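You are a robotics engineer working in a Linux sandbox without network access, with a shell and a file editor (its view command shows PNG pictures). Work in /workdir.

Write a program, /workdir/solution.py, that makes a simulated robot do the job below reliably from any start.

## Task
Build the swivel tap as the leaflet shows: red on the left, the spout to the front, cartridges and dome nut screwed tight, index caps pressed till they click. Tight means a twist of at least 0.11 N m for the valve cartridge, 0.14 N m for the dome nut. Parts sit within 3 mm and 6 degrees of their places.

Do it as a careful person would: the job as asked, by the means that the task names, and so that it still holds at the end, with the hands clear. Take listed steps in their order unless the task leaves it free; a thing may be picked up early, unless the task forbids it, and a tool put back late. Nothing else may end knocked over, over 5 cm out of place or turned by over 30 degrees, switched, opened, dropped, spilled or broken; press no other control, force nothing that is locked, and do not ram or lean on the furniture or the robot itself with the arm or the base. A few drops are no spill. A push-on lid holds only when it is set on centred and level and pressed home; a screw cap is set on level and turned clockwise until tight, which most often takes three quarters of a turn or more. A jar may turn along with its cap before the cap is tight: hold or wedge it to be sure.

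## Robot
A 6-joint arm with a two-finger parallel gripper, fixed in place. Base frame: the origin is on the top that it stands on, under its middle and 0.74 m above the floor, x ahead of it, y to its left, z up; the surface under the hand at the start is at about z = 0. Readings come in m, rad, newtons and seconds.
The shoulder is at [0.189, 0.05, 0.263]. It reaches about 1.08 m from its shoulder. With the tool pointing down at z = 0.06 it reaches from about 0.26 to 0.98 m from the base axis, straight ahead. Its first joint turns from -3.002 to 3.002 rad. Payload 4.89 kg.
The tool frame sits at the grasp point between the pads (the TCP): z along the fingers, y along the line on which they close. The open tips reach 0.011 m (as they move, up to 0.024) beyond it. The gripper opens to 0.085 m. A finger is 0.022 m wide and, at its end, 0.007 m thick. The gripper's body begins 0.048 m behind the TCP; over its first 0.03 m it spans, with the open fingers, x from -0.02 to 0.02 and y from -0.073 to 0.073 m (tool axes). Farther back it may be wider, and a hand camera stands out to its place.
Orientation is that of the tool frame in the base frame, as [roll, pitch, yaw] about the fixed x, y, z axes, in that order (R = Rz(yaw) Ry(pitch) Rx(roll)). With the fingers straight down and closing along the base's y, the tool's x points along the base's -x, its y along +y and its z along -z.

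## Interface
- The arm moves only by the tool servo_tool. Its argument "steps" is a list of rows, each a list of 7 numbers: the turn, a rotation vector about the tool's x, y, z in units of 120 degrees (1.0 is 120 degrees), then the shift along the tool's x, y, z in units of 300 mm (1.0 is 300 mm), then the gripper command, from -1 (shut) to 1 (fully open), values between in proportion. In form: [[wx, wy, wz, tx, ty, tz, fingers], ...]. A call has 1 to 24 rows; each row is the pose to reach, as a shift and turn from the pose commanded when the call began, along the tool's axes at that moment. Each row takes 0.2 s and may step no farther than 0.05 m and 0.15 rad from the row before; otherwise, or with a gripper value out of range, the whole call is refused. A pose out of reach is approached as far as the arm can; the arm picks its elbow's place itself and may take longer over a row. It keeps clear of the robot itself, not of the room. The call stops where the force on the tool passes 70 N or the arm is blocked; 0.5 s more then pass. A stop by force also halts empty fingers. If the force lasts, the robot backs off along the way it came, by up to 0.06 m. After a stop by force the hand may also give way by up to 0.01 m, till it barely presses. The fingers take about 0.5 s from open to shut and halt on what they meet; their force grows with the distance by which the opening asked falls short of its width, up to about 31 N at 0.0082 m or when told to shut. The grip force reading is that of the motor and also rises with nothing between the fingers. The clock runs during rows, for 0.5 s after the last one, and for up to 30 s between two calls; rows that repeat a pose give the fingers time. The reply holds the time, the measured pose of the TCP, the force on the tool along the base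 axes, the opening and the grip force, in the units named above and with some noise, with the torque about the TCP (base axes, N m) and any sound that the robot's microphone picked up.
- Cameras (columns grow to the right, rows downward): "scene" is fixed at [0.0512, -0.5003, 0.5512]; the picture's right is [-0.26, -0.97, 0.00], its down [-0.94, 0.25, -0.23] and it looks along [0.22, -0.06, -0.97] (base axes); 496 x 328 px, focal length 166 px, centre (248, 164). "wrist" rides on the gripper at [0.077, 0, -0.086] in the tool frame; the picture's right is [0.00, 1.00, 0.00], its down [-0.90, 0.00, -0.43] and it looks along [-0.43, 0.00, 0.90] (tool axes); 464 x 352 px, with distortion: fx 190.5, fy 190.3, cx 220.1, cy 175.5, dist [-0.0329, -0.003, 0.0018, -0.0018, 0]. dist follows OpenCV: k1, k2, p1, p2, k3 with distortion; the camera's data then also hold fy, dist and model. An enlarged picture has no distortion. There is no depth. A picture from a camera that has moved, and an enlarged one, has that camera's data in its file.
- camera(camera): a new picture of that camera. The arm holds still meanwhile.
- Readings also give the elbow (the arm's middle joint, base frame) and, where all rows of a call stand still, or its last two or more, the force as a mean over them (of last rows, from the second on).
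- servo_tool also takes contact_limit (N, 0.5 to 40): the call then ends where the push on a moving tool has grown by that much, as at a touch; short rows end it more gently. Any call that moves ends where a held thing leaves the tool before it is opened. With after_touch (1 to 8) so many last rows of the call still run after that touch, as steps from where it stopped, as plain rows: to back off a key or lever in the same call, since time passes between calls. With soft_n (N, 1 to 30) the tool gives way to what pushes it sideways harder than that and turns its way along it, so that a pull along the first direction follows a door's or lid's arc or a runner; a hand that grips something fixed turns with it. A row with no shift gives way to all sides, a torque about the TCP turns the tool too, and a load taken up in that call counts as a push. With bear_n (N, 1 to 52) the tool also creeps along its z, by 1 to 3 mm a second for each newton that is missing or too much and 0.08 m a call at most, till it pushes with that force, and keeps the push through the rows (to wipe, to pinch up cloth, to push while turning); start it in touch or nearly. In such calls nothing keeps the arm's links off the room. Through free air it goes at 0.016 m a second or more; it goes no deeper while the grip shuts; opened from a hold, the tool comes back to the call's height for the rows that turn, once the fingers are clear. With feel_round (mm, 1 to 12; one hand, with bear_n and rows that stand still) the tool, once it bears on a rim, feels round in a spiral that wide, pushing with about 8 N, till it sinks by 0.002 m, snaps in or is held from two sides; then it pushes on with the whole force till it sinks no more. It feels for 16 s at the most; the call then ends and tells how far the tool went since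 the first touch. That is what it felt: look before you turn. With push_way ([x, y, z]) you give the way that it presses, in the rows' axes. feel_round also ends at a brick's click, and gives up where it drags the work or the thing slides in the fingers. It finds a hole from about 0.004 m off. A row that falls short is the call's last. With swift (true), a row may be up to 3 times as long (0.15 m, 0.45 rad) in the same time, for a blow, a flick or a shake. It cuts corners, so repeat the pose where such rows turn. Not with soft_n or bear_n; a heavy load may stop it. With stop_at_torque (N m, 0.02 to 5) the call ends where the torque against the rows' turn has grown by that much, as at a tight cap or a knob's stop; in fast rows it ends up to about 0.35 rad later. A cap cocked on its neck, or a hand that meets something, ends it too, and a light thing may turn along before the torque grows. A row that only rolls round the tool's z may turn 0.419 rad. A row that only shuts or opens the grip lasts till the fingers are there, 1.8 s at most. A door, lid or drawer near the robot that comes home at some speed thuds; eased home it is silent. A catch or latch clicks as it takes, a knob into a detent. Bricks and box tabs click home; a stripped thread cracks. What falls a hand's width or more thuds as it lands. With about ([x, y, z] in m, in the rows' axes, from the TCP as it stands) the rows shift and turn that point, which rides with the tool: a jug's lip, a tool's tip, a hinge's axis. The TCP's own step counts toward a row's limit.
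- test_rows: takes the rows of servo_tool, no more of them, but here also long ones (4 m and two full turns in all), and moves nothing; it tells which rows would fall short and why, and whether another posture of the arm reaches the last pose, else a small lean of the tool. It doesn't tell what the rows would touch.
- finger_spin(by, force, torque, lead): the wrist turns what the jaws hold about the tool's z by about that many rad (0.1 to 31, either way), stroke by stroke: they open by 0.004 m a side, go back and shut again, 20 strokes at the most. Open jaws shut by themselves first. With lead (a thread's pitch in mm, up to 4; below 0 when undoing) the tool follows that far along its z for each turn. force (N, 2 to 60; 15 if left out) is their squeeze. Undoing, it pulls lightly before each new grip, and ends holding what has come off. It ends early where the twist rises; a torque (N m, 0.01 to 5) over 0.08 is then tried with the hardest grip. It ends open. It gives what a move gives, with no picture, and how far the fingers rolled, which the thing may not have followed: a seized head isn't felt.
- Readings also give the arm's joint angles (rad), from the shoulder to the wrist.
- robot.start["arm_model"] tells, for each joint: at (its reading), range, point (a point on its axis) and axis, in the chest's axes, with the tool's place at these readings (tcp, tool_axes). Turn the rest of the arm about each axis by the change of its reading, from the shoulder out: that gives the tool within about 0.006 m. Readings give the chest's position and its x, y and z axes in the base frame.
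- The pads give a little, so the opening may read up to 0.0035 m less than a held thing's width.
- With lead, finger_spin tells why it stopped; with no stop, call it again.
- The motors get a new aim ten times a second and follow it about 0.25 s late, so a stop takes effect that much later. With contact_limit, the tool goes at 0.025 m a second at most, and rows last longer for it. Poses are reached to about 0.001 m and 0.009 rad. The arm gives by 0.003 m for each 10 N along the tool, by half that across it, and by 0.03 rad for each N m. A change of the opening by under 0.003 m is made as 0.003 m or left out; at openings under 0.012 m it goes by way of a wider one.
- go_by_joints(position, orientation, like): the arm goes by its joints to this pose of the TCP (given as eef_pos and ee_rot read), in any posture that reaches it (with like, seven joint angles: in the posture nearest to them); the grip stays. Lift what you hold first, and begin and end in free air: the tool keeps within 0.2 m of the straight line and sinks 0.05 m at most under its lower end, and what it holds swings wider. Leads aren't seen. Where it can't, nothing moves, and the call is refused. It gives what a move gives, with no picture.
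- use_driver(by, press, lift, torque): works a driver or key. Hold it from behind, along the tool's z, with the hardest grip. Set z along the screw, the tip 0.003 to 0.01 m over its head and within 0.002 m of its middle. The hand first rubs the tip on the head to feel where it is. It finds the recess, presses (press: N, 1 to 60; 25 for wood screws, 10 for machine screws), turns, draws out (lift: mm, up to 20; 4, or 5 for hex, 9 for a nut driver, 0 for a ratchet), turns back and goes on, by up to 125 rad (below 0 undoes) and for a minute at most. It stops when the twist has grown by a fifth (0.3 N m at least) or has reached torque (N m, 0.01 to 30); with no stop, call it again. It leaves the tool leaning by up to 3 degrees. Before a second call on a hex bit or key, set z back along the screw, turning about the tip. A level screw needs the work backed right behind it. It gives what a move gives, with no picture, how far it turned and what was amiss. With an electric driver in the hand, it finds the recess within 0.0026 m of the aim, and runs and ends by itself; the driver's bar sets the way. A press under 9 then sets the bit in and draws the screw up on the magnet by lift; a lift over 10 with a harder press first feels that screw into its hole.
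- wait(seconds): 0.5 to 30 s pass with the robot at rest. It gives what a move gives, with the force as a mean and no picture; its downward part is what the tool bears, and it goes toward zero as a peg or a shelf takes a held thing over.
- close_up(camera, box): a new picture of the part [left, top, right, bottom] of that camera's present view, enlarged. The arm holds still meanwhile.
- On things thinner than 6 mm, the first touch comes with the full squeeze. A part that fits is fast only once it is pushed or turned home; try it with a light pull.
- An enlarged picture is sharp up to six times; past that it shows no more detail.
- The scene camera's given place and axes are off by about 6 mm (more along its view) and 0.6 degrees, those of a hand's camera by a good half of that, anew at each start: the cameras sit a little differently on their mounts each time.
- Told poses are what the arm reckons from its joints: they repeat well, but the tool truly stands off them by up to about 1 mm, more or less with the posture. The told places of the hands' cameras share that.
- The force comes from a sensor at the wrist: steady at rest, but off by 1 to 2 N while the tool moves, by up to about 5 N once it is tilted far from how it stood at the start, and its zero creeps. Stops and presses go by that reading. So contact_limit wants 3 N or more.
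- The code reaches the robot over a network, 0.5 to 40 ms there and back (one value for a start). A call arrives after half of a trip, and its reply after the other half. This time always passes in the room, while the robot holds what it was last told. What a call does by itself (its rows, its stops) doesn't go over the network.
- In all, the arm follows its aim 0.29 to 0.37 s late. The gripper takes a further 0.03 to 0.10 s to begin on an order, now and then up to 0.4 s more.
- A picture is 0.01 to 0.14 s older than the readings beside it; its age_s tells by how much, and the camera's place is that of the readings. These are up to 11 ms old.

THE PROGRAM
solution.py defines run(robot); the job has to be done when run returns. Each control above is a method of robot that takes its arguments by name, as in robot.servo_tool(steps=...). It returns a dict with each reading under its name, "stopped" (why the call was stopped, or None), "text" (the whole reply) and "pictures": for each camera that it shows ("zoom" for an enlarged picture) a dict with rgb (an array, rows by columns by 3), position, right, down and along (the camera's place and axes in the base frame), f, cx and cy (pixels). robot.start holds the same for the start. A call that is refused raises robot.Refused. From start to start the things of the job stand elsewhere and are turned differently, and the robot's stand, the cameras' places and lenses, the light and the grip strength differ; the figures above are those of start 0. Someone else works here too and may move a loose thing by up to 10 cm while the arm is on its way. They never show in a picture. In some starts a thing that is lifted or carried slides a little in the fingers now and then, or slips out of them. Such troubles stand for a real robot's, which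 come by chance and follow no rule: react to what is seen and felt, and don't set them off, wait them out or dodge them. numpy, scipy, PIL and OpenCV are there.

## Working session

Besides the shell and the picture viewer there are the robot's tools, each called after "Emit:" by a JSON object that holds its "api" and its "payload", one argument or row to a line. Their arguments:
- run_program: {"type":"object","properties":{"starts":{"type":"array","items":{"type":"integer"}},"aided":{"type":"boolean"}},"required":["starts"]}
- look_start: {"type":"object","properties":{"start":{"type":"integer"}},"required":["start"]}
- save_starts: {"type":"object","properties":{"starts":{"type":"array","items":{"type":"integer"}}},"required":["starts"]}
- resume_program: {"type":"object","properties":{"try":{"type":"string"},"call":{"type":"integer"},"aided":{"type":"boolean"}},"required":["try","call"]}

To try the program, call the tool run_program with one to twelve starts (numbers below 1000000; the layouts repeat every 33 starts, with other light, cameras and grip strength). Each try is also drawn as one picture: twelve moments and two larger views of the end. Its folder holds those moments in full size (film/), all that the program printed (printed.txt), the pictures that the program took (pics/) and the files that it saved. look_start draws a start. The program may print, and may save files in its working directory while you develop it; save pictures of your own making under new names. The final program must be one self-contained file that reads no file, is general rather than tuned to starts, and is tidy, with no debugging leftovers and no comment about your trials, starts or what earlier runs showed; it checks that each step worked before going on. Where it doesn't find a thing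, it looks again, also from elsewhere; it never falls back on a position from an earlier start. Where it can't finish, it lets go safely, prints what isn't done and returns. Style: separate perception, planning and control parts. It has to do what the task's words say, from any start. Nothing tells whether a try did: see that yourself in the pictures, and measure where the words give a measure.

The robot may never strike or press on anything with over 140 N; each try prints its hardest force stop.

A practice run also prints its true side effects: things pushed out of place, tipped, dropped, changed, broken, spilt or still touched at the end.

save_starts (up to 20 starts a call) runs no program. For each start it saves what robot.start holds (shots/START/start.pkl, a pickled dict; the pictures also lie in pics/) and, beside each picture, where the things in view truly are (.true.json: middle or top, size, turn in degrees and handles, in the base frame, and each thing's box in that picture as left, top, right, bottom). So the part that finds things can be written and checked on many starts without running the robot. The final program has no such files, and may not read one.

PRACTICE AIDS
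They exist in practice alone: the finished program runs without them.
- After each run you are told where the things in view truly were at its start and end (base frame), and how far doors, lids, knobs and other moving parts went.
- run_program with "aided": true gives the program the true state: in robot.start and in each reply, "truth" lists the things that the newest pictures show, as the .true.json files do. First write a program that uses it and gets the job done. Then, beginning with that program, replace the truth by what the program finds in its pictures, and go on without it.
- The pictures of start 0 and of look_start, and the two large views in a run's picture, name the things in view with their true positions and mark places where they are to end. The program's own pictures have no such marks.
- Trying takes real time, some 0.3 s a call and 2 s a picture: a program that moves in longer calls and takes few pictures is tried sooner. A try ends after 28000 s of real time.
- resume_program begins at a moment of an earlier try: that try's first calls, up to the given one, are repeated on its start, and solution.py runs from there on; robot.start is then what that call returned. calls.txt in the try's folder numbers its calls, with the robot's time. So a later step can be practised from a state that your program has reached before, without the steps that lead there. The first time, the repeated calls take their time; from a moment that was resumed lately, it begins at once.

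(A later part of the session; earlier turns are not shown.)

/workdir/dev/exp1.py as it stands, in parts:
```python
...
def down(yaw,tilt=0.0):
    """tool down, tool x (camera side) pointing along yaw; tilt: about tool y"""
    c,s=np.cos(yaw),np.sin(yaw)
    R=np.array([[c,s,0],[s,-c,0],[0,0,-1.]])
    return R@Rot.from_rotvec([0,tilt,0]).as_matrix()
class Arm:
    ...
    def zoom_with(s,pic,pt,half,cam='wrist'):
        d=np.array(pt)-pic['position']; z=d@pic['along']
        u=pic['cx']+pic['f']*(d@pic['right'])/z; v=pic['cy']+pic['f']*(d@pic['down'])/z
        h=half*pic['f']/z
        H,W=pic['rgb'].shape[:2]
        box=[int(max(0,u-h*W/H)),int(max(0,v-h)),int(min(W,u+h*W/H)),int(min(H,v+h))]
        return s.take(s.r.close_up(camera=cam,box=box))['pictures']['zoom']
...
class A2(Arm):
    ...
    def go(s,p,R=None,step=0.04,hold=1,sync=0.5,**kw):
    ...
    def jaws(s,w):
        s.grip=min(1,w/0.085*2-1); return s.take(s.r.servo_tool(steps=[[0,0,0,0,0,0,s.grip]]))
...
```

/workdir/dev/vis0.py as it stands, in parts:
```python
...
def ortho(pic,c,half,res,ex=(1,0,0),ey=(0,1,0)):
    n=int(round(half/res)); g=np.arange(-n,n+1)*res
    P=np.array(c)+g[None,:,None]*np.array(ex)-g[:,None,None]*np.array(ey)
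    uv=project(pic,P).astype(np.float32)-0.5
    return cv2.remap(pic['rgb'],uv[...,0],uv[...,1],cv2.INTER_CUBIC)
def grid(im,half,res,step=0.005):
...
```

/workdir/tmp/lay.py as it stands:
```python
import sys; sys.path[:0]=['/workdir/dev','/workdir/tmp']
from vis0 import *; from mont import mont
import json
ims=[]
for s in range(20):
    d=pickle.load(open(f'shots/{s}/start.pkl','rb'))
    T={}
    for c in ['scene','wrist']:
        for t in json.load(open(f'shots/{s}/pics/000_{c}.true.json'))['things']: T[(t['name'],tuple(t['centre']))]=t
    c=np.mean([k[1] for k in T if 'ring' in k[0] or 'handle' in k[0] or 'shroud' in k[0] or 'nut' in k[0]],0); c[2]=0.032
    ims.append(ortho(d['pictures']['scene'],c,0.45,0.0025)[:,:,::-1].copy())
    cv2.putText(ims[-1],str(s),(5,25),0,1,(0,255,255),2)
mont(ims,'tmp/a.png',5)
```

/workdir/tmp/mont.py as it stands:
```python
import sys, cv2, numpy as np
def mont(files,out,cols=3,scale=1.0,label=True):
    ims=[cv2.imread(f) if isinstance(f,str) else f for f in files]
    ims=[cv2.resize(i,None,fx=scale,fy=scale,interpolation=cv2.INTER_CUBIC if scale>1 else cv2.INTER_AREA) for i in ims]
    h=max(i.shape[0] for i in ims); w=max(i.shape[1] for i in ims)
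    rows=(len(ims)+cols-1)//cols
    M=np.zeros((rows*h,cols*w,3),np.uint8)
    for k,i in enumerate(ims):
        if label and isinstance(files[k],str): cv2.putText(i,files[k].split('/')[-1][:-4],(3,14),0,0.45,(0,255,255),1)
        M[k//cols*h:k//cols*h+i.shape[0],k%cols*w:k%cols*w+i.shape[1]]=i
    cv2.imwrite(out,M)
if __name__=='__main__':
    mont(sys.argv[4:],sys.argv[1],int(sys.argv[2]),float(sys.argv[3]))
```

View /workdir/tmp/m_scene0.png

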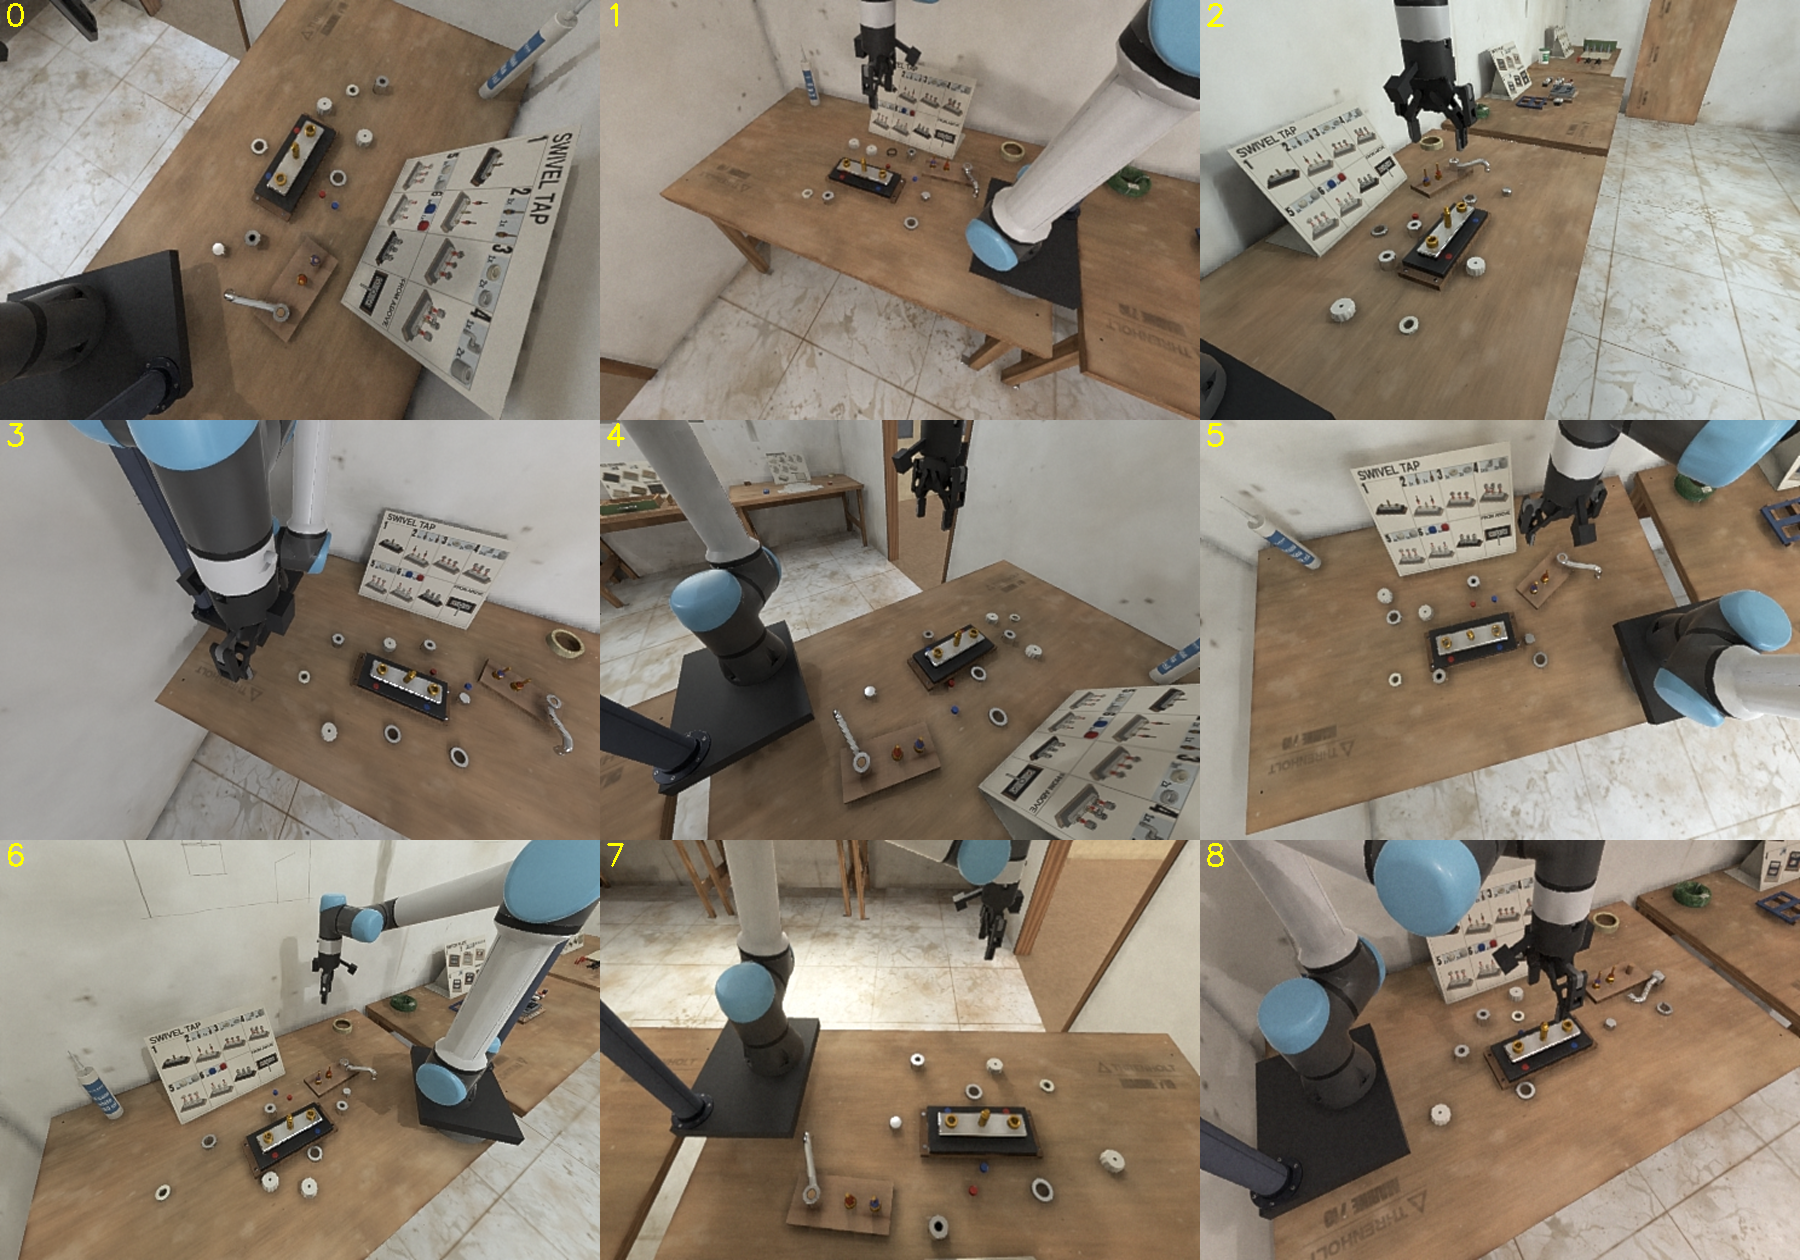

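```bash
cd /workdir; python3 tmp/lay.py; python3 - <<'E'
import pickle,numpy as np
for s in range(20):
    d=pickle.load(open(f'shots/{s}/start.pkl','rb'))
    p=d['pictures']['scene']; w=d['pictures']['wrist']
    print(s,np.round(p['position'],2),p['f'],p['rgb'].shape,'| hand',d['eef_pos'],np.round(d['ee_rot'],2),w['f'],w['cx'],w['cy'],w['rgb'].shape, d['chest position'], d['arm_model']['point'][0])
E
```

```text
0 [ 0.05 -0.5   0.55] 166.2 (328, 496, 3) | hand [0.3177, -0.2953, 0.3968] [-3.14  0.   -3.14] 190.5 220.1 175.5 (352, 464, 3) [-0.0, 0.0001, 0.2631] [0.06, 0.0, 0.0]
1 [0.22 0.5  0.71] 206.4 (328, 496, 3) | hand [0.4865, -0.0625, 0.3868] [-3.14  0.   -3.14] 190.5 220.1 175.5 (352, 464, 3) [0.0, 0.0002, 0.263] [0.06, 0.0, 0.0]
2 [ 0.05 -0.5   0.55] 249.5 (328, 496, 3) | hand [0.4897, -0.2052, 0.3411] [3.14 0.   3.14] 190.5 220.1 175.5 (352, 464, 3) [-0.0006, -0.0001, 0.2631] [0.06, 0.0, 0.0]
3 [ 0.4  -0.5   0.71] 186.3 (328, 496, 3) | hand [0.2761, -0.3604, 0.4028] [3.14 0.   3.14] 190.5 220.1 175.5 (352, 464, 3) [-0.0, 0.0007, 0.2631] [0.06, 0.0, 0.0]
4 [ 0.22 -0.5   0.55] 166.2 (328, 496, 3) | hand [0.5382, -0.1119, 0.401] [-3.14  0.   -3.14] 190.5 220.1 175.5 (352, 464, 3) [0.0001, -0.0002, 0.2631] [0.06, 0.0, 0.0]
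5 [0.05 0.5  0.71] 185.3 (328, 496, 3) | hand [0.3057, 0.3326, 0.3328] [ 3.14  0.   -3.14] 190.5 220.1 175.5 (352, 464, 3) [-0.0, -0.0001, 0.263] [0.06, 0.0, 0.0]
6 [0.4  0.65 0.71] 199.0 (328, 496, 3) | hand [0.5107, -0.1452, 0.3066] [-3.14  0.   -3.14] 190.5 220.1 175.5 (352, 464, 3) [0.0001, -0.0001, 0.2628] [0.06, 0.0, 0.0]
7 [ 0.4  -0.5   0.71] 236.0 (328, 496, 3) | hand [0.6104, 0.1692, 0.3126] [-3.14  0.   -3.14] 190.5 220.1 175.5 (352, 464, 3) [0.0001, 0.0001, 0.263] [0.06, 0.0, 0.0]
8 [ 0.22 -0.5   0.71] 256.8 (328, 496, 3) | hand [0.4613, -0.1851, 0.335] [-3.14  0.    3.14] 190.5 220.1 175.5 (352, 464, 3) [0.0, 0.0003, 0.263] [0.06, 0.0, 0.0]
9 [0.4  0.5  0.55] 224.6 (328, 496, 3) | hand [0.5834, -0.1744, 0.325] [3.14 0.   3.14] 190.5 220.1 175.5 (352, 464, 3) [0.0002, 0.0001, 0.2629] [0.06, 0.0, 0.0]
10 [ 0.4  -0.65  0.71] 186.4 (328, 496, 3) | hand [-0.1954, -0.7508, 0.353] [-3.14  0.    3.14] 190.5 220.1 175.5 (352, 464, 3) [0.0, -0.0001, 0.2632] [0.06, 0.0, 0.0]
11 [ 0.05 -0.5   0.55] 241.0 (328, 496, 3) | hand [0.3981, -0.4996, 0.3114] [-3.14  0.   -3.14] 190.5 220.1 175.5 (352, 464, 3) [0.0001, 0.0, 0.2628] [0.06, 0.0, 0.0]
12 [ 0.05 -0.5   0.55] 229.4 (328, 496, 3) | hand [0.4458, -0.378, 0.3019] [-3.14  0.   -3.14] 190.5 220.1 175.5 (352, 464, 3) [-0.0, 0.0, 0.263] [0.06, 0.0, 0.0]
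13 [0.05 0.5  0.71] 228.6 (328, 496, 3) | hand [0.3833, 0.3531, 0.3947] [ 3.14  0.   -3.14] 190.5 220.1 175.5 (352, 464, 3) [0.0001, 0.0001, 0.2631] [0.06, 0.0, 0.0]
14 [ 0.05 -0.5   0.71] 235.0 (328, 496, 3) | hand [0.5376, -0.2795, 0.3593] [ 3.14 -0.   -3.14] 190.5 220.1 175.5 (352, 464, 3) [-0.0, 0.0001, 0.263] [0.06, 0.0, 0.0]
15 [ 0.22 -0.65  0.71] 166.2 (328, 496, 3) | hand [0.5403, -0.2517, 0.3072] [-3.14  0.   -3.14] 190.5 220.1 175.5 (352, 464, 3) [0.0, 0.0, 0.2629] [0.06, 0.0, 0.0]
16 [ 0.05 -0.5   0.71] 205.9 (328, 496, 3) | hand [0.4044, -0.18, 0.3916] [-3.14 -0.   -3.14] 190.5 220.1 175.5 (352, 464, 3) [0.0002, 0.0001, 0.263] [0.06, 0.0, 0.0]
17 [ 0.22 -0.5   0.55] 207.8 (328, 496, 3) | hand [0.5436, -0.2289, 0.3077] [3.14 0.   3.14] 190.5 220.1 175.5 (352, 464, 3) [-0.0001, 0.0002, 0.2629] [0.06, 0.0, 0.0]
18 [ 0.4  -0.5   0.71] 210.3 (328, 496, 3) | hand [0.2725, -0.5543, 0.3932] [-3.14  0.   -3.14] 190.5 220.1 175.5 (352, 464, 3) [-0.0, -0.0001, 0.263] [0.06, 0.0, 0.0]
19 [ 0.05 -0.5   0.55] 185.6 (328, 496, 3) | hand [0.4239, -0.4269, 0.3557] [3.14 0.   3.14] 190.5 220.1 175.5 (352, 464, 3) [-0.001, -0.0001, 0.2628] [0.06, 0.0, 0.0]
```

View /workdir/tmp/a.png

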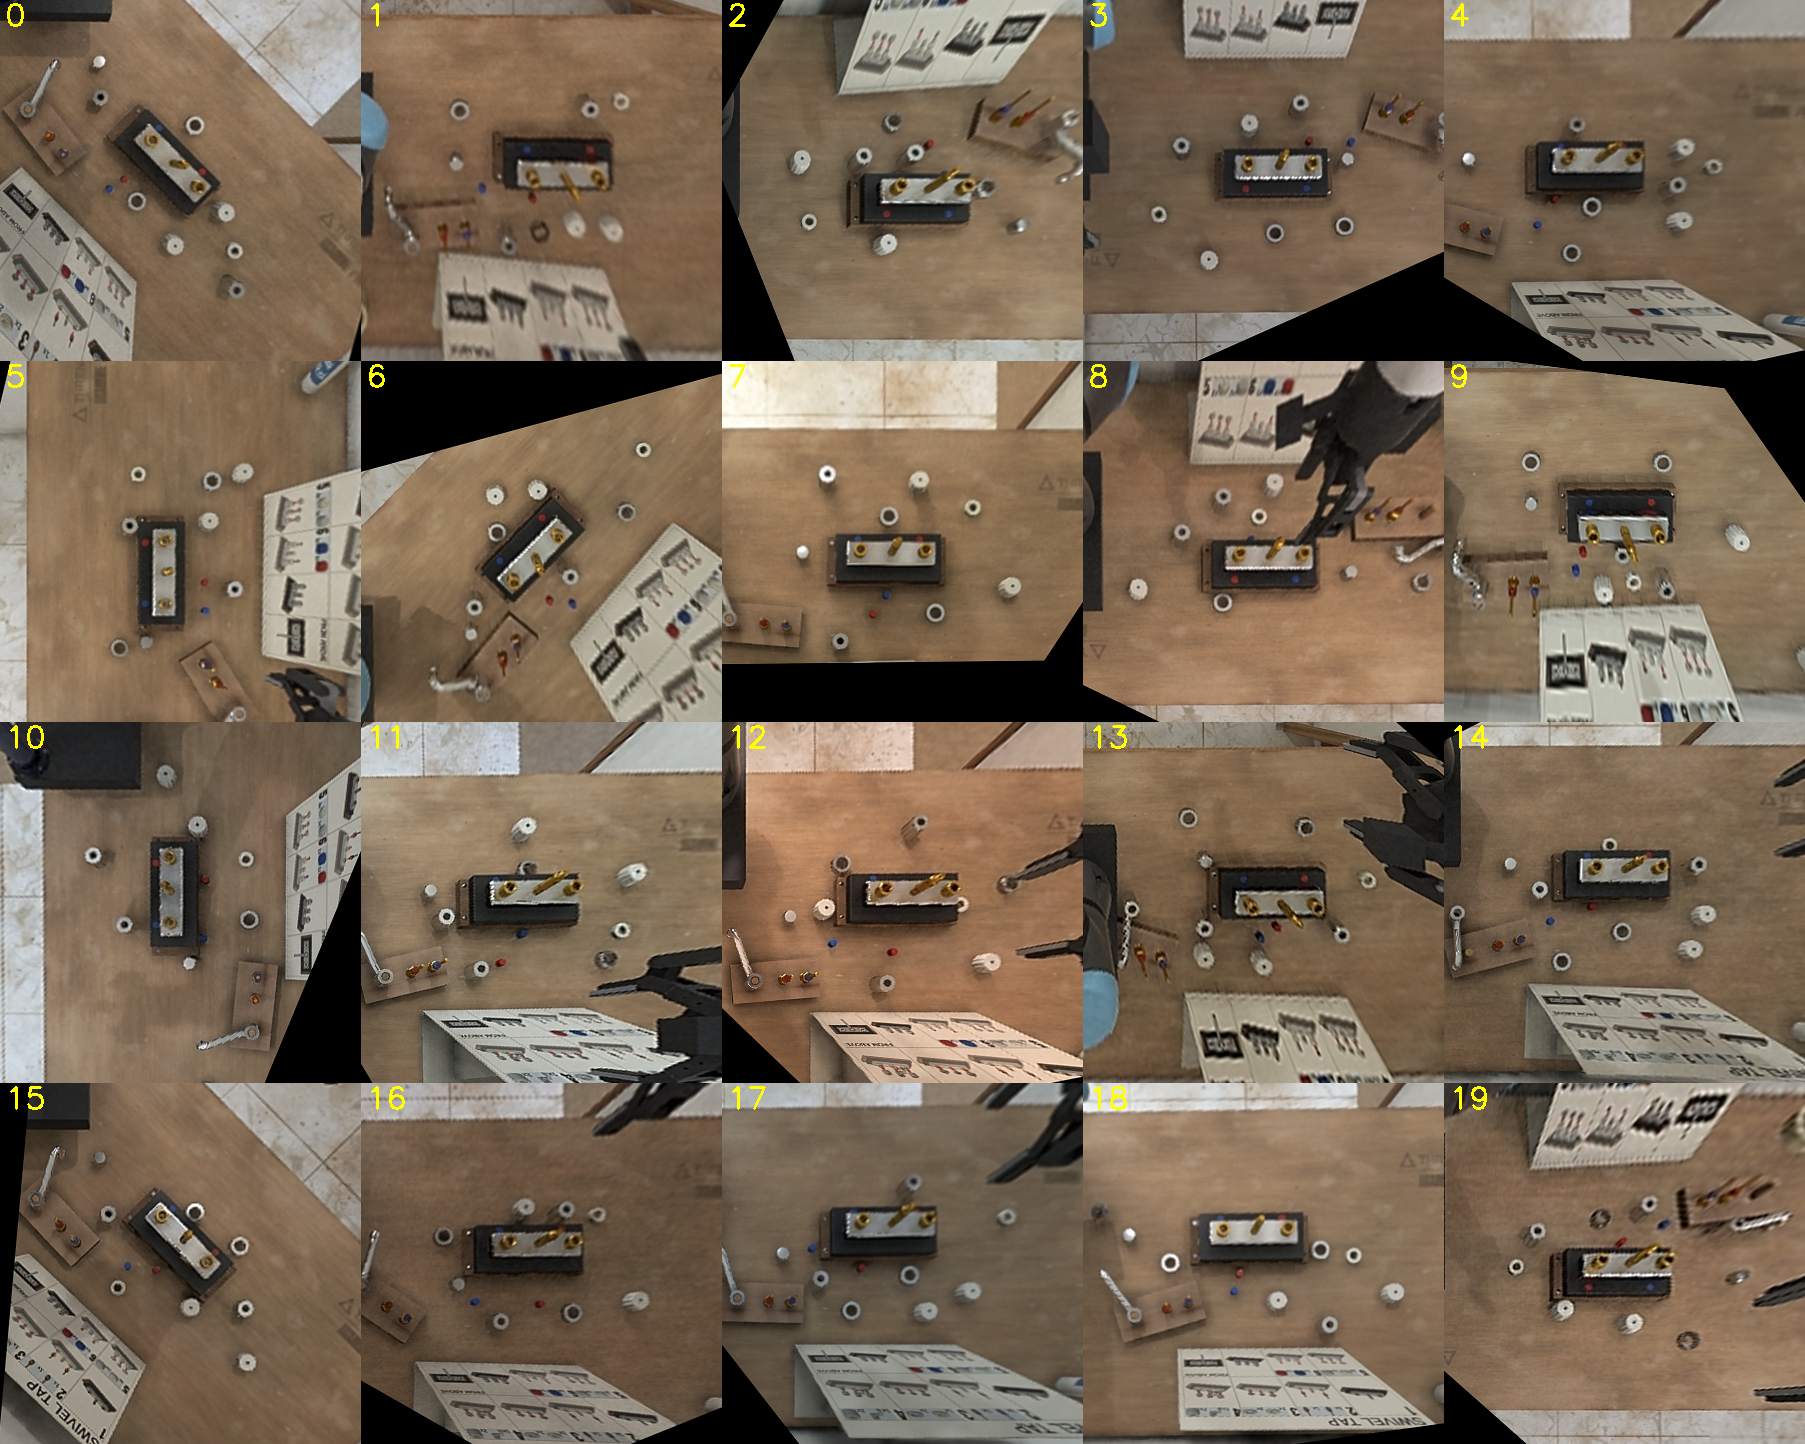

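```bash
cd /workdir; python3 - <<'E'
import pickle,numpy as np,json
for s in range(20):
    T={}
    for c in ['scene','wrist']:
        for t in json.load(open(f'shots/{s}/pics/000_{c}.true.json'))['things']: T[(t['name'],tuple(t['centre']))]=t
    out=[]
    for (n,c),t in T.items():
        if n in('leaflet',) : lf=(c,t['size'],t['yaw']);continue
        if n=='swivel spout':
            a=np.radians(t['yaw']-90); c=np.array(c[:2])-0.062*np.array([np.cos(a),np.sin(a)])
            sp=(round(t['yaw']-90-np.degrees(np.arctan2(c[1],c[0]-0.06))+540)%360-180)
        r=np.hypot(c[0]-0.06,c[1])
        if r>0.87 or r<0.27: out.append(f"{n}:{r:.3f}")
    print(s,set(t['foot_top_z'][0] for t in T.values() if 'ring' in t['name']),'spout vs outward',sp,out)
print(set(k[0] for k in T))
E
python3 tmp/mont.py tmp/a.png 3 1.2 shots/{0,2,7,9,12,16}/pics/000_wrist.png
```

```text
0 {0.0} spout vs outward 162 ['valve shroud:0.957', 'bearing ring:0.887']
1 {0.0} spout vs outward 174 []
2 {0.0} spout vs outward -88 ['fluted handle:0.264', 'swivel spout:0.880']
3 {0.0} spout vs outward -86 ['swivel spout:0.951', 'valve cartridge:0.875']
4 {0.0} spout vs outward 163 ['bearing ring:0.902']
5 {0.0} spout vs outward -158 ['fluted handle:0.892']
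6 {0.0} spout vs outward 178 ['bearing ring:0.917']
7 {0.0} spout vs outward 171 ['fluted handle:0.886']
8 {0.0} spout vs outward -52 ['base ring:0.918', 'fluted handle:0.222', 'swivel spout:0.874']
9 {0.0} spout vs outward 165 []
10 {0.0} spout vs outward -99 ['base ring:0.980', 'fluted handle:0.200']
11 {0.0} spout vs outward -174 []
12 {0.0} spout vs outward -171 []
13 {0.0} spout vs outward -68 ['swivel spout:0.169', 'valve cartridge:0.267']
14 {0.0} spout vs outward -17 []
15 {0.0} spout vs outward 160 ['fluted handle:0.913']
16 {0.0} spout vs outward 144 ['fluted handle:0.894']
17 {0.0} spout vs outward 171 ['bearing ring:0.889']
18 {0.0} spout vs outward -178 ['valve shroud:0.188', 'fluted handle:0.955']
19 {0.0} spout vs outward 9 ['dome nut:0.885']
{'swivel spout', 'fluted handle', 'bearing ring', 'valve shroud', 'valve cartridge', 'index cap', 'dome nut', 'base ring'}
```

View /workdir/tmp/a.png

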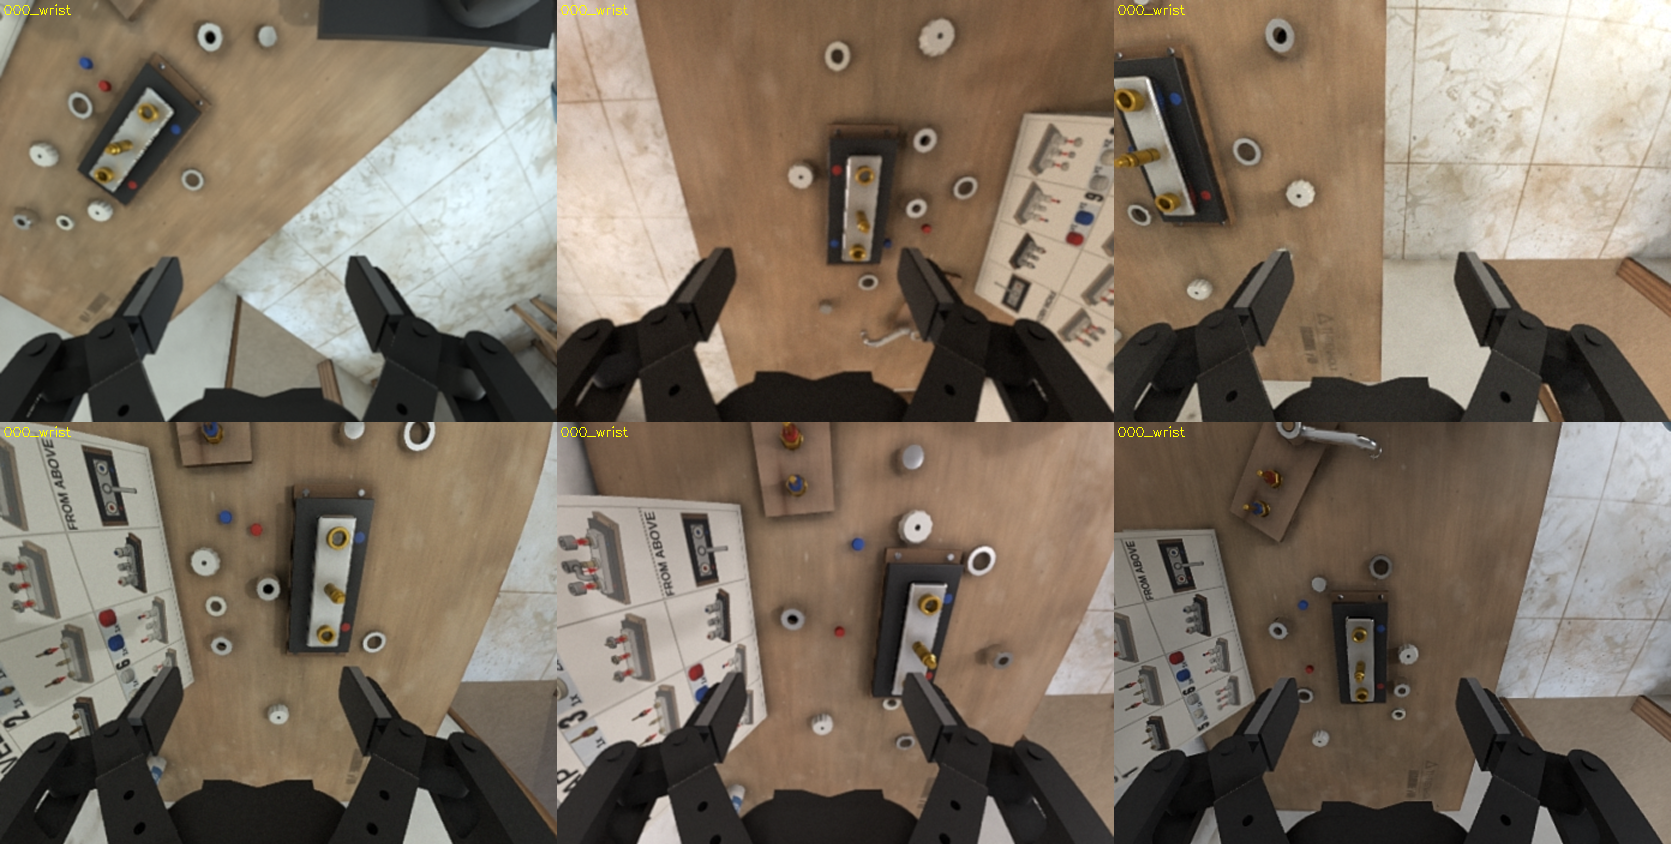

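```bash
mkdir -p /workdir/dev/src; cd /workdir/dev/src
cat > 00_head.py <<'E'
"""Build the swivel tap from its loose parts, in the order of the leaflet.

The file has five sections: the kit's measures, perception, planning, control and the job.
Lengths are in m and angles in rad, in the robot's base frame unless something else is said.
"""
from dataclasses import dataclass, field
from typing import NamedTuple

import cv2
import numpy as np
from scipy import ndimage
from scipy.optimize import least_squares
from scipy.spatial.transform import Rotation

MM = 1e-3
UP = np.array([0.0, 0.0, 1.0])


class Pose(NamedTuple):
    """A frame: its origin, and its axes as the columns of a matrix."""
    p: np.ndarray
    R: np.ndarray

    def to_base(self, points):
        return np.asarray(points, float) @ self.R.T + self.p

    def to_local(self, points):
        return (np.asarray(points, float) - self.p) @ self.R

    def shifted(self, shift):
        return Pose(self.p + shift, self.R)

    def at_height(self, z):
        return Pose(point(self.p, z), self.R)


def point(xy, z):
    return np.array([xy[0], xy[1], z], float)


def heading(angle):
    """Level unit vectors at these angles."""
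    angle = np.asarray(angle, float)
    return np.stack([np.cos(angle), np.sin(angle), np.zeros_like(angle)], -1)


def bearing(vector):
    return np.arctan2(vector[1], vector[0])


def turn(rotation_vector):
    return Rotation.from_rotvec(rotation_vector).as_matrix()


def turn_between(R0, R1):
    """The rotation vector from R0 to R1, in the axes of R0."""
    return Rotation.from_matrix(R0.T @ R1).as_rotvec()


def wrap(angle, period=2 * np.pi):
    return (angle + period / 2) % period - period / 2


def unit(vector):
    return vector / np.linalg.norm(vector)


def gap(a, b):
    """Level distance between two points."""
    return np.hypot(a[0] - b[0], a[1] - b[1])


def circle(count):
    return heading(np.arange(count) * 2 * np.pi / count)


E
cat > /workdir/dev/build.sh <<'E'
#!/bin/bash
# usage: build.sh [tail.py]
cd /workdir/dev
cat src/[0-9]*.py > sol.py
if [ -n "$1" ]; then cat sol.py $1 > ../solution.py; else cp sol.py ../solution.py; fi
python3 -m py_compile ../solution.py && wc -l ../solution.py
E
chmod +x /workdir/dev/build.sh
cd /workdir; python3 - <<'E'
import sys; sys.path[:0]=['dev','tmp']
from vis0 import *; from mont import mont
for f in ['runs/005_start5/body5.pkl','runs/006_start5/parts5.pkl','runs/009_start5/more5.pkl','runs/010_start5/p.pkl','runs/011_start5/p.pkl','runs/012_start5/p.pkl','runs/013_start5/p.pkl']:
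    P=pickle.load(open(f,'rb')); print(f,list(P))
import json
for s in range(20):
    T={}
    for c in ['scene','wrist']:
        for t in json.load(open(f'shots/{s}/pics/000_{c}.true.json'))['things']: T[(t['name'],tuple(t['centre']))]=t
    print(s,[(n[:5],t['yaw']) for (n,c),t in T.items() if n in('valve cartridge','peg stand','swivel spout','leaflet')])
E
cat tmp/showpk.py
```

```text
runs/005_start5/body5.pkl ['full0', 'body0', 'body0_0', 'body0_1', 'body0_2', 'full1', 'body1', 'body1_0', 'body1_1', 'body1_2', 'full2', 'body2', 'body2_0', 'body2_1', 'body2_2', 'full3', 'body3', 'body3_0', 'body3_1', 'body3_2', 'full4', 'body4', 'body4_0', 'body4_1', 'body4_2', 'full5', 'body5', 'body5_0', 'body5_1', 'body5_2']
runs/006_start5/parts5.pkl ['ring0_top', 'shroud1_top', 'handle2_top', 'ring6_top', 'spout7_top', 'cartridge8_top', 'cap9_top', 'cartridge10_top', 'nut12_top', 'spout_side', 'nut_side', 'shroud_side', 'bear_side', 'ring_side', 'handle_side', 'cap_side']
runs/009_start5/more5.pkl ['cart_side', 'stand_side', 'spout_side', 'hub_side', 'hub_top', 'hub_wide', 'tip_top', 'tip_wide', 'base']
runs/010_start5/p.pkl ['cart_0', 'cart_1', 'cart_2', 'cart_3', 'cart_s0', 'cart_s1', 'cart_s2']
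runs/011_start5/p.pkl ['blue_pre', 'blue_lift', 'blue_hover', 'blue_touch', 'ringR_pre', 'ringR_lift', 'ringR_hover', 'ringR_touch', 'ringR_done', 'ringB_pre', 'ringB_lift', 'ringB_hover', 'ringB_touch', 'ringB_done', 'bear_pre', 'bear_lift', 'bear_hover', 'bear_touch', 'bear_done', 'shroudR_pre', 'shroudR_lift', 'shroudR_hover', 'shroudR_touch', 'shroudR_done', 'shroudB_pre', 'shroudB_lift', 'shroudB_hover', 'shroudB_touch', 'shroudB_done']
runs/012_start5/p.pkl ['spout_pre', 'spout_lift', 'spout_hover', 'spout_touch', 'spout_pressed', 'spout_done', 'handleR_pre', 'handleR_lift', 'handleR_hover', 'handleR_touch', 'handleR_pressed', 'handleR_done', 'handleB_pre', 'handleB_lift', 'handleB_hover', 'handleB_touch', 'handleB_pressed', 'handleB_done', 'nut_pre', 'nut_lift', 'nut_hover', 'nut_touch', 'nut_done', 'capR_pre', 'capR_lift', 'capR_hover', 'capR_touch', 'capR_pressed', 'capR_done', 'capB_pre', 'capB_lift', 'capB_hover', 'capB_touch', 'capB_done', 'capB_pressed', 'capB2_done']
runs/013_start5/p.pkl ['spout_pre', 'spout_lift', 'spout_hover', 'spout_touch', 'spout_pressed', 'spout_done', 'handleR_pre', 'handleR_lift', 'handleR_hover', 'handleR_touch', 'handleR_pressed', 'handleR_done', 'handleB_pre', 'handleB_lift', 'handleB_hover', 'handleB_touch', 'handleB_done', 'capR_pre', 'capR_lift', 'capR_hover', 'capR_touch', 'capR_pressed', 'capR_done', 'capR2_pressed', 'capR2_done', 'capB_pre', 'capB_lift', 'capB_hover', 'capB_touch', 'capB_done', 'capB_pressed', 'capB2_done']
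0 [('swive', 149.0), ('valve', 129.0), ('valve', 129.0)]
1 [('swive', -155.0), ('valve', -175.0), ('valve', -175.0)]
2 [('swive', 5.0), ('valve', -16.0), ('valve', -16.0)]
3 [('swive', 3.0), ('valve', -18.0), ('valve', -18.0)]
4 [('swive', -174.0), ('valve', 165.0), ('valve', 165.0)]
5 [('swive', -37.0), ('valve', -58.0), ('valve', -58.0), ('peg s', -58.0), ('leafl', -91.0)]
6 [('swive', -109.0), ('valve', -130.0), ('valve', -130.0), ('peg s', -130.0)]
7 [('swive', -164.0), ('valve', 175.0), ('valve', 175.0)]
8 [('swive', 39.0), ('valve', 2.0), ('valve', 2.0)]
9 [('swive', -157.0), ('valve', -177.0), ('valve', -177.0), ('leafl', -178.0), ('peg s', -177.0)]
10 [('swive', -75.0), ('valve', -96.0), ('valve', -96.0)]
11 [('swive', -147.0), ('valve', -167.0), ('valve', -167.0), ('leafl', -180.0), ('peg s', -167.0)]
12 [('swive', -155.0), ('valve', -175.0), ('valve', -175.0), ('leafl', -180.0), ('peg s', -175.0)]
13 [('swive', -13.0), ('valve', 163.0), ('valve', 163.0)]
14 [('swive', -1.0), ('valve', -166.0), ('valve', -166.0), ('leafl', 178.0)]
15 [('swive', 154.0), ('valve', 134.0), ('valve', 134.0)]
16 [('swive', 166.0), ('valve', 146.0), ('valve', 146.0)]
17 [('swive', -162.0), ('valve', 178.0), ('valve', 178.0), ('leafl', 179.0), ('peg s', 178.0)]
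18 [('swive', -144.0), ('valve', -164.0), ('valve', -164.0), ('peg s', -164.0)]
19 [('swive', 98.0), ('valve', 8.0)]
import sys,pickle,cv2,re
sys.path.insert(0,'/workdir/tmp')
from mont import mont
P=pickle.load(open(sys.argv[1],'rb'))
ims=[]
for k,p in P.items():
    if re.fullmatch(sys.argv[4],k):
        im=p['rgb'][:,:,::-1].copy(); cv2.putText(im,k,(3,14),0,0.5,(0,255,255),1); ims.append(im)
mont(ims,'/workdir/tmp/a.png',int(sys.argv[2]),float(sys.argv[3]))
```

```bash
cd /workdir; ls dev/src; python3 tmp/showpk.py runs/011_start5/p.pkl 5 0.62 '(blue|ringR|bear|shroudR)_(pre|lift|hover|touch|done)'; cp tmp/a.png tmp/b.png;  python3 tmp/showpk.py runs/012_start5/p.pkl 5 0.62 '(spout|handleR|nut|capR)_(pre|lift|hover|touch|done)'
```

```text
00_head.py
```

View /workdir/tmp/b.png

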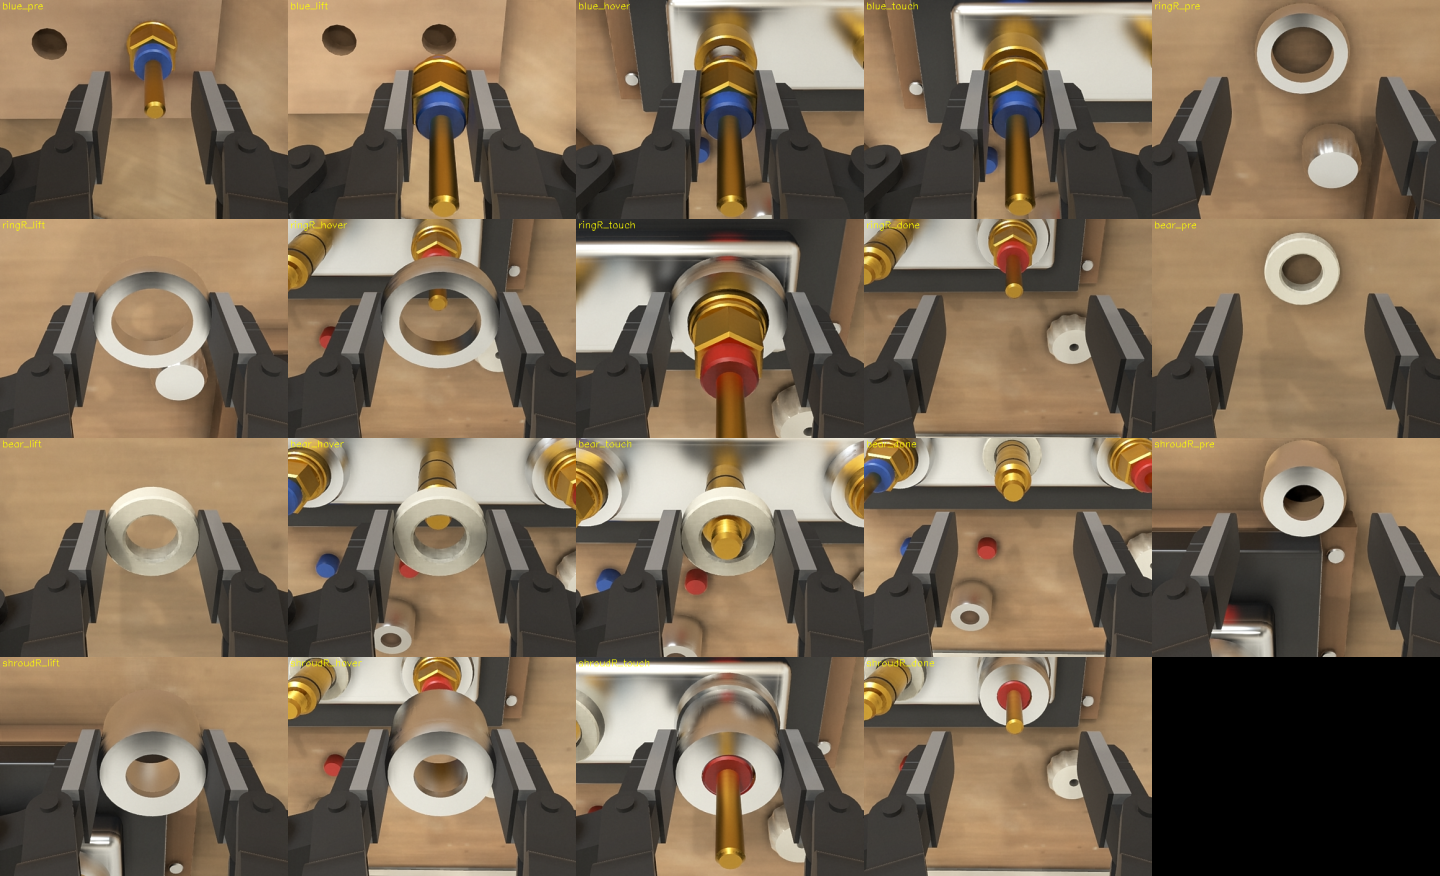

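View /workdir/tmp/a.png

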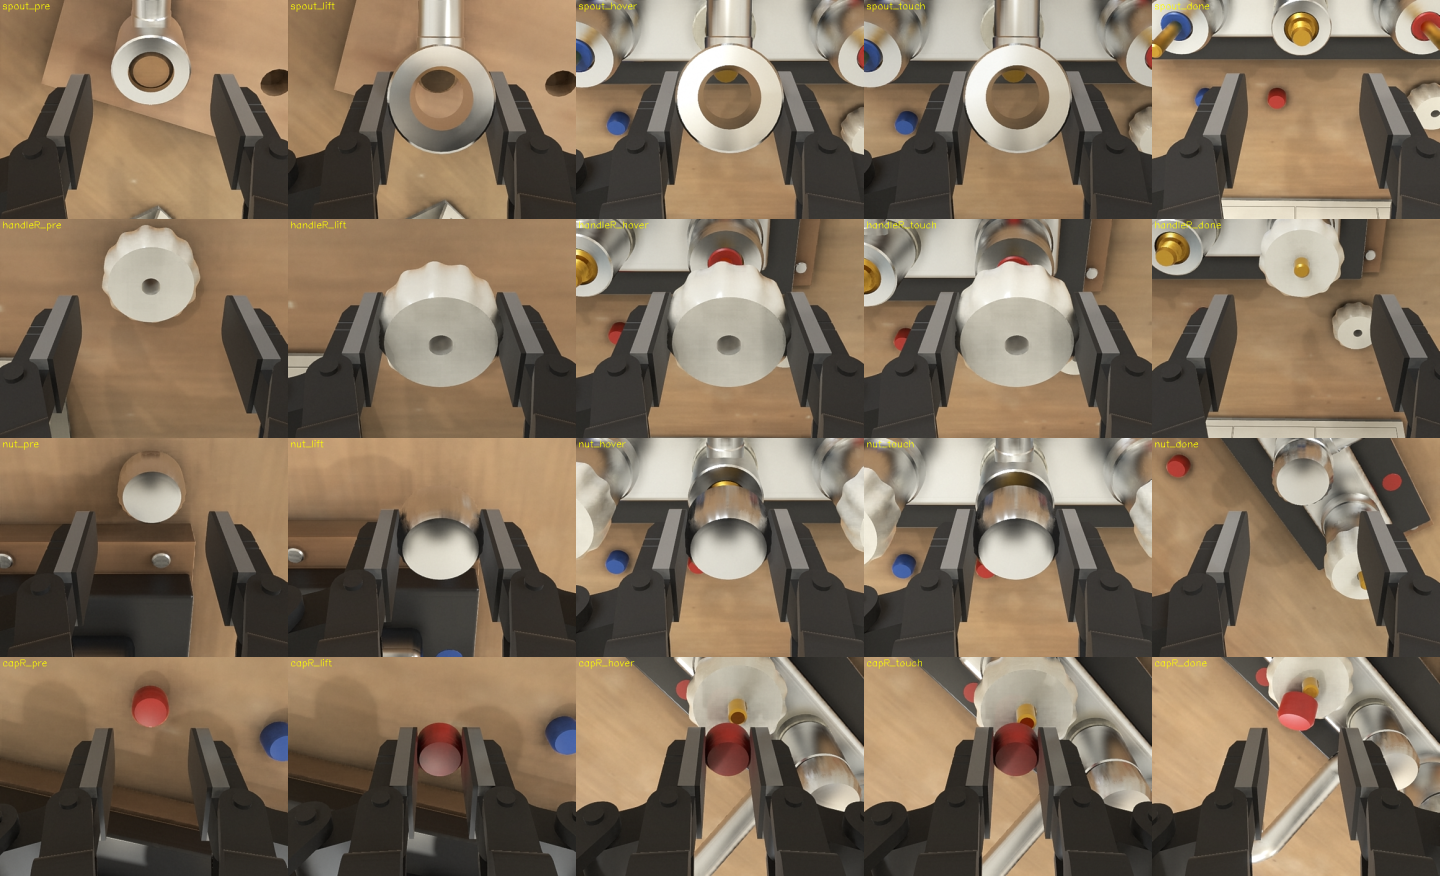

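```bash
cd /workdir; cat dev/exp1.py > solution.py; cat >> solution.py <<'E'
def run(robot):
    a=A2(robot); pics={}
    sc=robot.start['pictures']['scene']; eye=sc['position']
    a.go([0.42,-0.33,0.40]); 
    d=np.array([0.42,-0.33])-eye[:2]; b=np.arctan2(d[1],d[0])
    for name,yaw,ws in(('front',b+np.pi,(0.085,0.058,0.03,0.0)),('side',b+np.pi/2,(0.03,)),('back',b+0.0,(0.058,))):
        a.go([0.42,-0.33,0.30],down(yaw))
        for w in ws:
            a.jaws(w); a.go(a.cp,hold=2)
            for tag,c,h in(('',0.03,0.09),('w',0.1,0.2)):
                if tag and w not in(0.058,0.03): continue
                p=a.zoom_with(sc,a.p+[0,0,c],h,'scene'); p['p']=a.p; p['R']=a.R; p['w']=a.last['opening']; pics[f'{name}{int(w*1000)}{tag}']=p
            if name=='front':
                p=robot.camera(camera='wrist')['pictures']['wrist']; p['p']=a.p; p['R']=a.R; p['w']=a.last['opening']; pics[f'wrist{int(w*1000)}']=p
    pickle.dump(pics,open('p.pkl','wb'))
    print(a.last['text'])
    print(robot.test_rows(steps=[[0,0,0,0,0,0.1,1],[0,0,0,3,0,0.1,1]]))
E
```

```text
(no output)
```

Emit:
{"api": "run_program", "payload": {
  "starts": [2],
  "aided": true
}}

```text
start 2: the program ran to its end; ended at 24 s after 31 calls; force stops 0; side effects: none; picture: runs/014_start2/film.png
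truly, at the start (base frame, m): base ring middle [0.804, -0.089, 0.005], turned -31.0 degrees; valve shroud middle [0.473, -0.027, 0.015], turned -41.0 degrees; fluted handle middle [0.54, -0.24, 0.012], turned 10.0 degrees; base ring middle [0.564, 0.08, 0.005], turned -180.0 degrees; valve shroud middle [0.6, -0.019, 0.015], turned -146.0 degrees; fluted handle middle [0.322, -0.029, 0.012], turned -15.0 degrees; bearing ring middle [0.349, -0.177, 0.004], turned -84.0 degrees; swivel spout middle [0.944, -0.021, 0.047], turned 5.0 degrees; valve cartridge middle [0.862, 0.062, 0.041], turned -16.0 degrees; index cap middle [0.658, 0.022, 0.006], turned -6.0 degrees; valve cartridge middle [0.809, 0.077, 0.041], turned -16.0 degrees; index cap middle [0.695, -0.057, 0.006], turned -73.0 degrees; dome nut middle [0.885, -0.19, 0.01], turned -145.0 degrees
truly, at the end (base frame, m): base ring middle [0.804, -0.089, 0.005], turned -31.0 degrees; valve shroud middle [0.473, -0.027, 0.015], turned -41.0 degrees; fluted handle middle [0.54, -0.24, 0.012], turned 10.0 degrees; base ring middle [0.564, 0.08, 0.005], turned -180.0 degrees; valve shroud middle [0.6, -0.019, 0.015], turned -146.0 degrees; fluted handle middle [0.322, -0.029, 0.012], turned -15.0 degrees; bearing ring middle [0.349, -0.177, 0.004], turned -84.0 degrees; swivel spout middle [0.944, -0.021, 0.047], turned 5.0 degrees; valve cartridge middle [0.862, 0.062, 0.041], turned -16.0 degrees; index cap middle [0.658, 0.022, 0.006], turned -6.0 degrees; valve cartridge middle [0.809, 0.077, 0.041], turned -16.0 degrees; dome nut middle [0.885, -0.19, 0.01], turned -145.0 degrees
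-0.3299, 0.3001]
ee_rot: [3.138, 0.002, 0.431]
force: [0.1, -0.1, -0.5]
mean force: [-0.02, -0.17, -0.34]
ft_torque: [0.02, 0.02, -0.01]
opening: 0.058
grip_force: 0.1
joint angles: [-1.019, 0.012, 0.0, 1.941, 1.955, 1.573, 1.693]
elbow: [0.0691, -0.001, 0.6879]
joints allow a turn about the tool's z of: [1.222, -4.712]
chest position: [0.0, -0.0002, 0.2628]
chest axes: [[1.0, 0.0, 0.0], [0.0, 1.0, 0.0], [0.0, 0.0, 1.0]]
{'stopped': None, 'text': 'would fall short: row 2 (row 2: joint 3 at its end (1 is at the shoulder); short by 0.321 m and 0.0 rad; no clear posture reaches the last pose from here)', 'would fall short': 'row 2 (row 2: joint 3 at its end (1 is at the shoulder); short by 0.321 m and 0.0 rad; no clear posture reaches the last pose from here)', 'truth': [{'name': 'base ring', 'centre': [0.804, -0.089, 0.005], 'size': [0.048, 0.048, 0.01], 'yaw': -31.0, 'tilt': 0, 'foot_top_z': [0.0, 0.01]}, {'name': 'valve shroud', 'centre': [0.473, -0.027, 0.015], 'size': [0.042, 0.042, 0.03], 'yaw': -41.0, 'tilt': 0, 'foot_top_z': [0.0, 0.03]}, {'name': 'fluted handle', 'centre': [0.54, -0.24, 0.012], 'size': [0.046, 0.046, 0.024], 'yaw': 10.0, 'tilt': 0, 'foot_top_z': [0.0, 0.024]}, {'name': 'base ring', 'centre': [0.564, 0.08, 0.005], 'size': [0.048, 0.048, 0.01], 'yaw': -180.0, 'tilt': 0, 'foot_top_z': [0.0, 0.01]}, {'name': 'valve shroud', 'centre': [0.6, -0.019, 0.015], 'size': [0.042, 0.042, 0.03], 'yaw': -146.0, 'tilt': 0, 'foot_top_z': [0.0, 0.03]}, {'name': 'fluted handle', 'centre': [0.322, -0.029, 0.012], 'size': [0.046, 0.046, 0.024], 'yaw': -15.0, 'tilt': 0, 'foot_top_z': [0.0, 0.024]}, {'name': 'bearing ring', 'centre': [0.349, -0.177, 0.004], 'size': [0.038, 0.038, 0.009], 'yaw': -84.0, 'tilt': 0, 'foot_top_z': [0.0, 0.009]}, {'name': 'swivel spout', 'centre':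 [0.944, -0.021, 0.047], 'size': [0.036, 0.159, 0.061], 'yaw': 5.0, 'tilt': 1, 'foot_top_z': [0.015, 0.08]}, {'name': 'valve cartridge', 'centre': [0.862, 0.062, 0.041], 'size': [0.027, 0.027, 0.07], 'yaw': -16.0, 'tilt': 0, 'foot_top_z': [0.006, 0.076]}, {'name': 'index cap', 'centre': [0.658, 0.022, 0.006], 'size': [0.019, 0.019, 0.013], 'yaw': -6.0, 'tilt': 0, 'foot_top_z': [0.0, 0.013]}, {'name': 'valve cartridge', 'centre': [0.809, 0.077, 0.041], 'size': [0.027, 0.027, 0.07], 'yaw': -16.0, 'tilt': 0, 'foot_top_z': [0.006, 0.076]}, {'name': 'dome nut', 'centre': [0.885, -0.19, 0.01], 'size': [0.034, 0.034, 0.02], 'yaw': -145.0, 'tilt': 0, 'foot_top_z': [0.0, 0.02]}], 'pictures': {}}
```

```bash
cd /workdir; cat > tmp/h1.py <<'E'
import sys; sys.path[:0]=['/workdir/dev','/workdir/tmp']
from vis0 import *; from mont import mont
P=pickle.load(open('runs/014_start2/p.pkl','rb'))
ims=[]
for k,p in P.items():
    if k.startswith('wrist'): continue
    half=0.2 if k.endswith('w') else 0.09; res=half/225
    ex=p['R'][:,0] if k.startswith('side') else p['R'][:,1]
    c=p['p']+[0,0,0.1 if k.endswith('w') else 0.03]
    im=ortho(p,c,half,res,ex=ex,ey=(0,0,1)); im=(255*(im/255.)**0.6).astype(np.uint8)
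    im=grid(im,half,res,0.01 if half<0.1 else 0.02); cv2.putText(im,k,(30,40),0,0.6,(0,0,255),2); ims.append(im)
mont(ims,'tmp/a.png',4)
E
python3 tmp/h1.py
```

```text
(no output)
```

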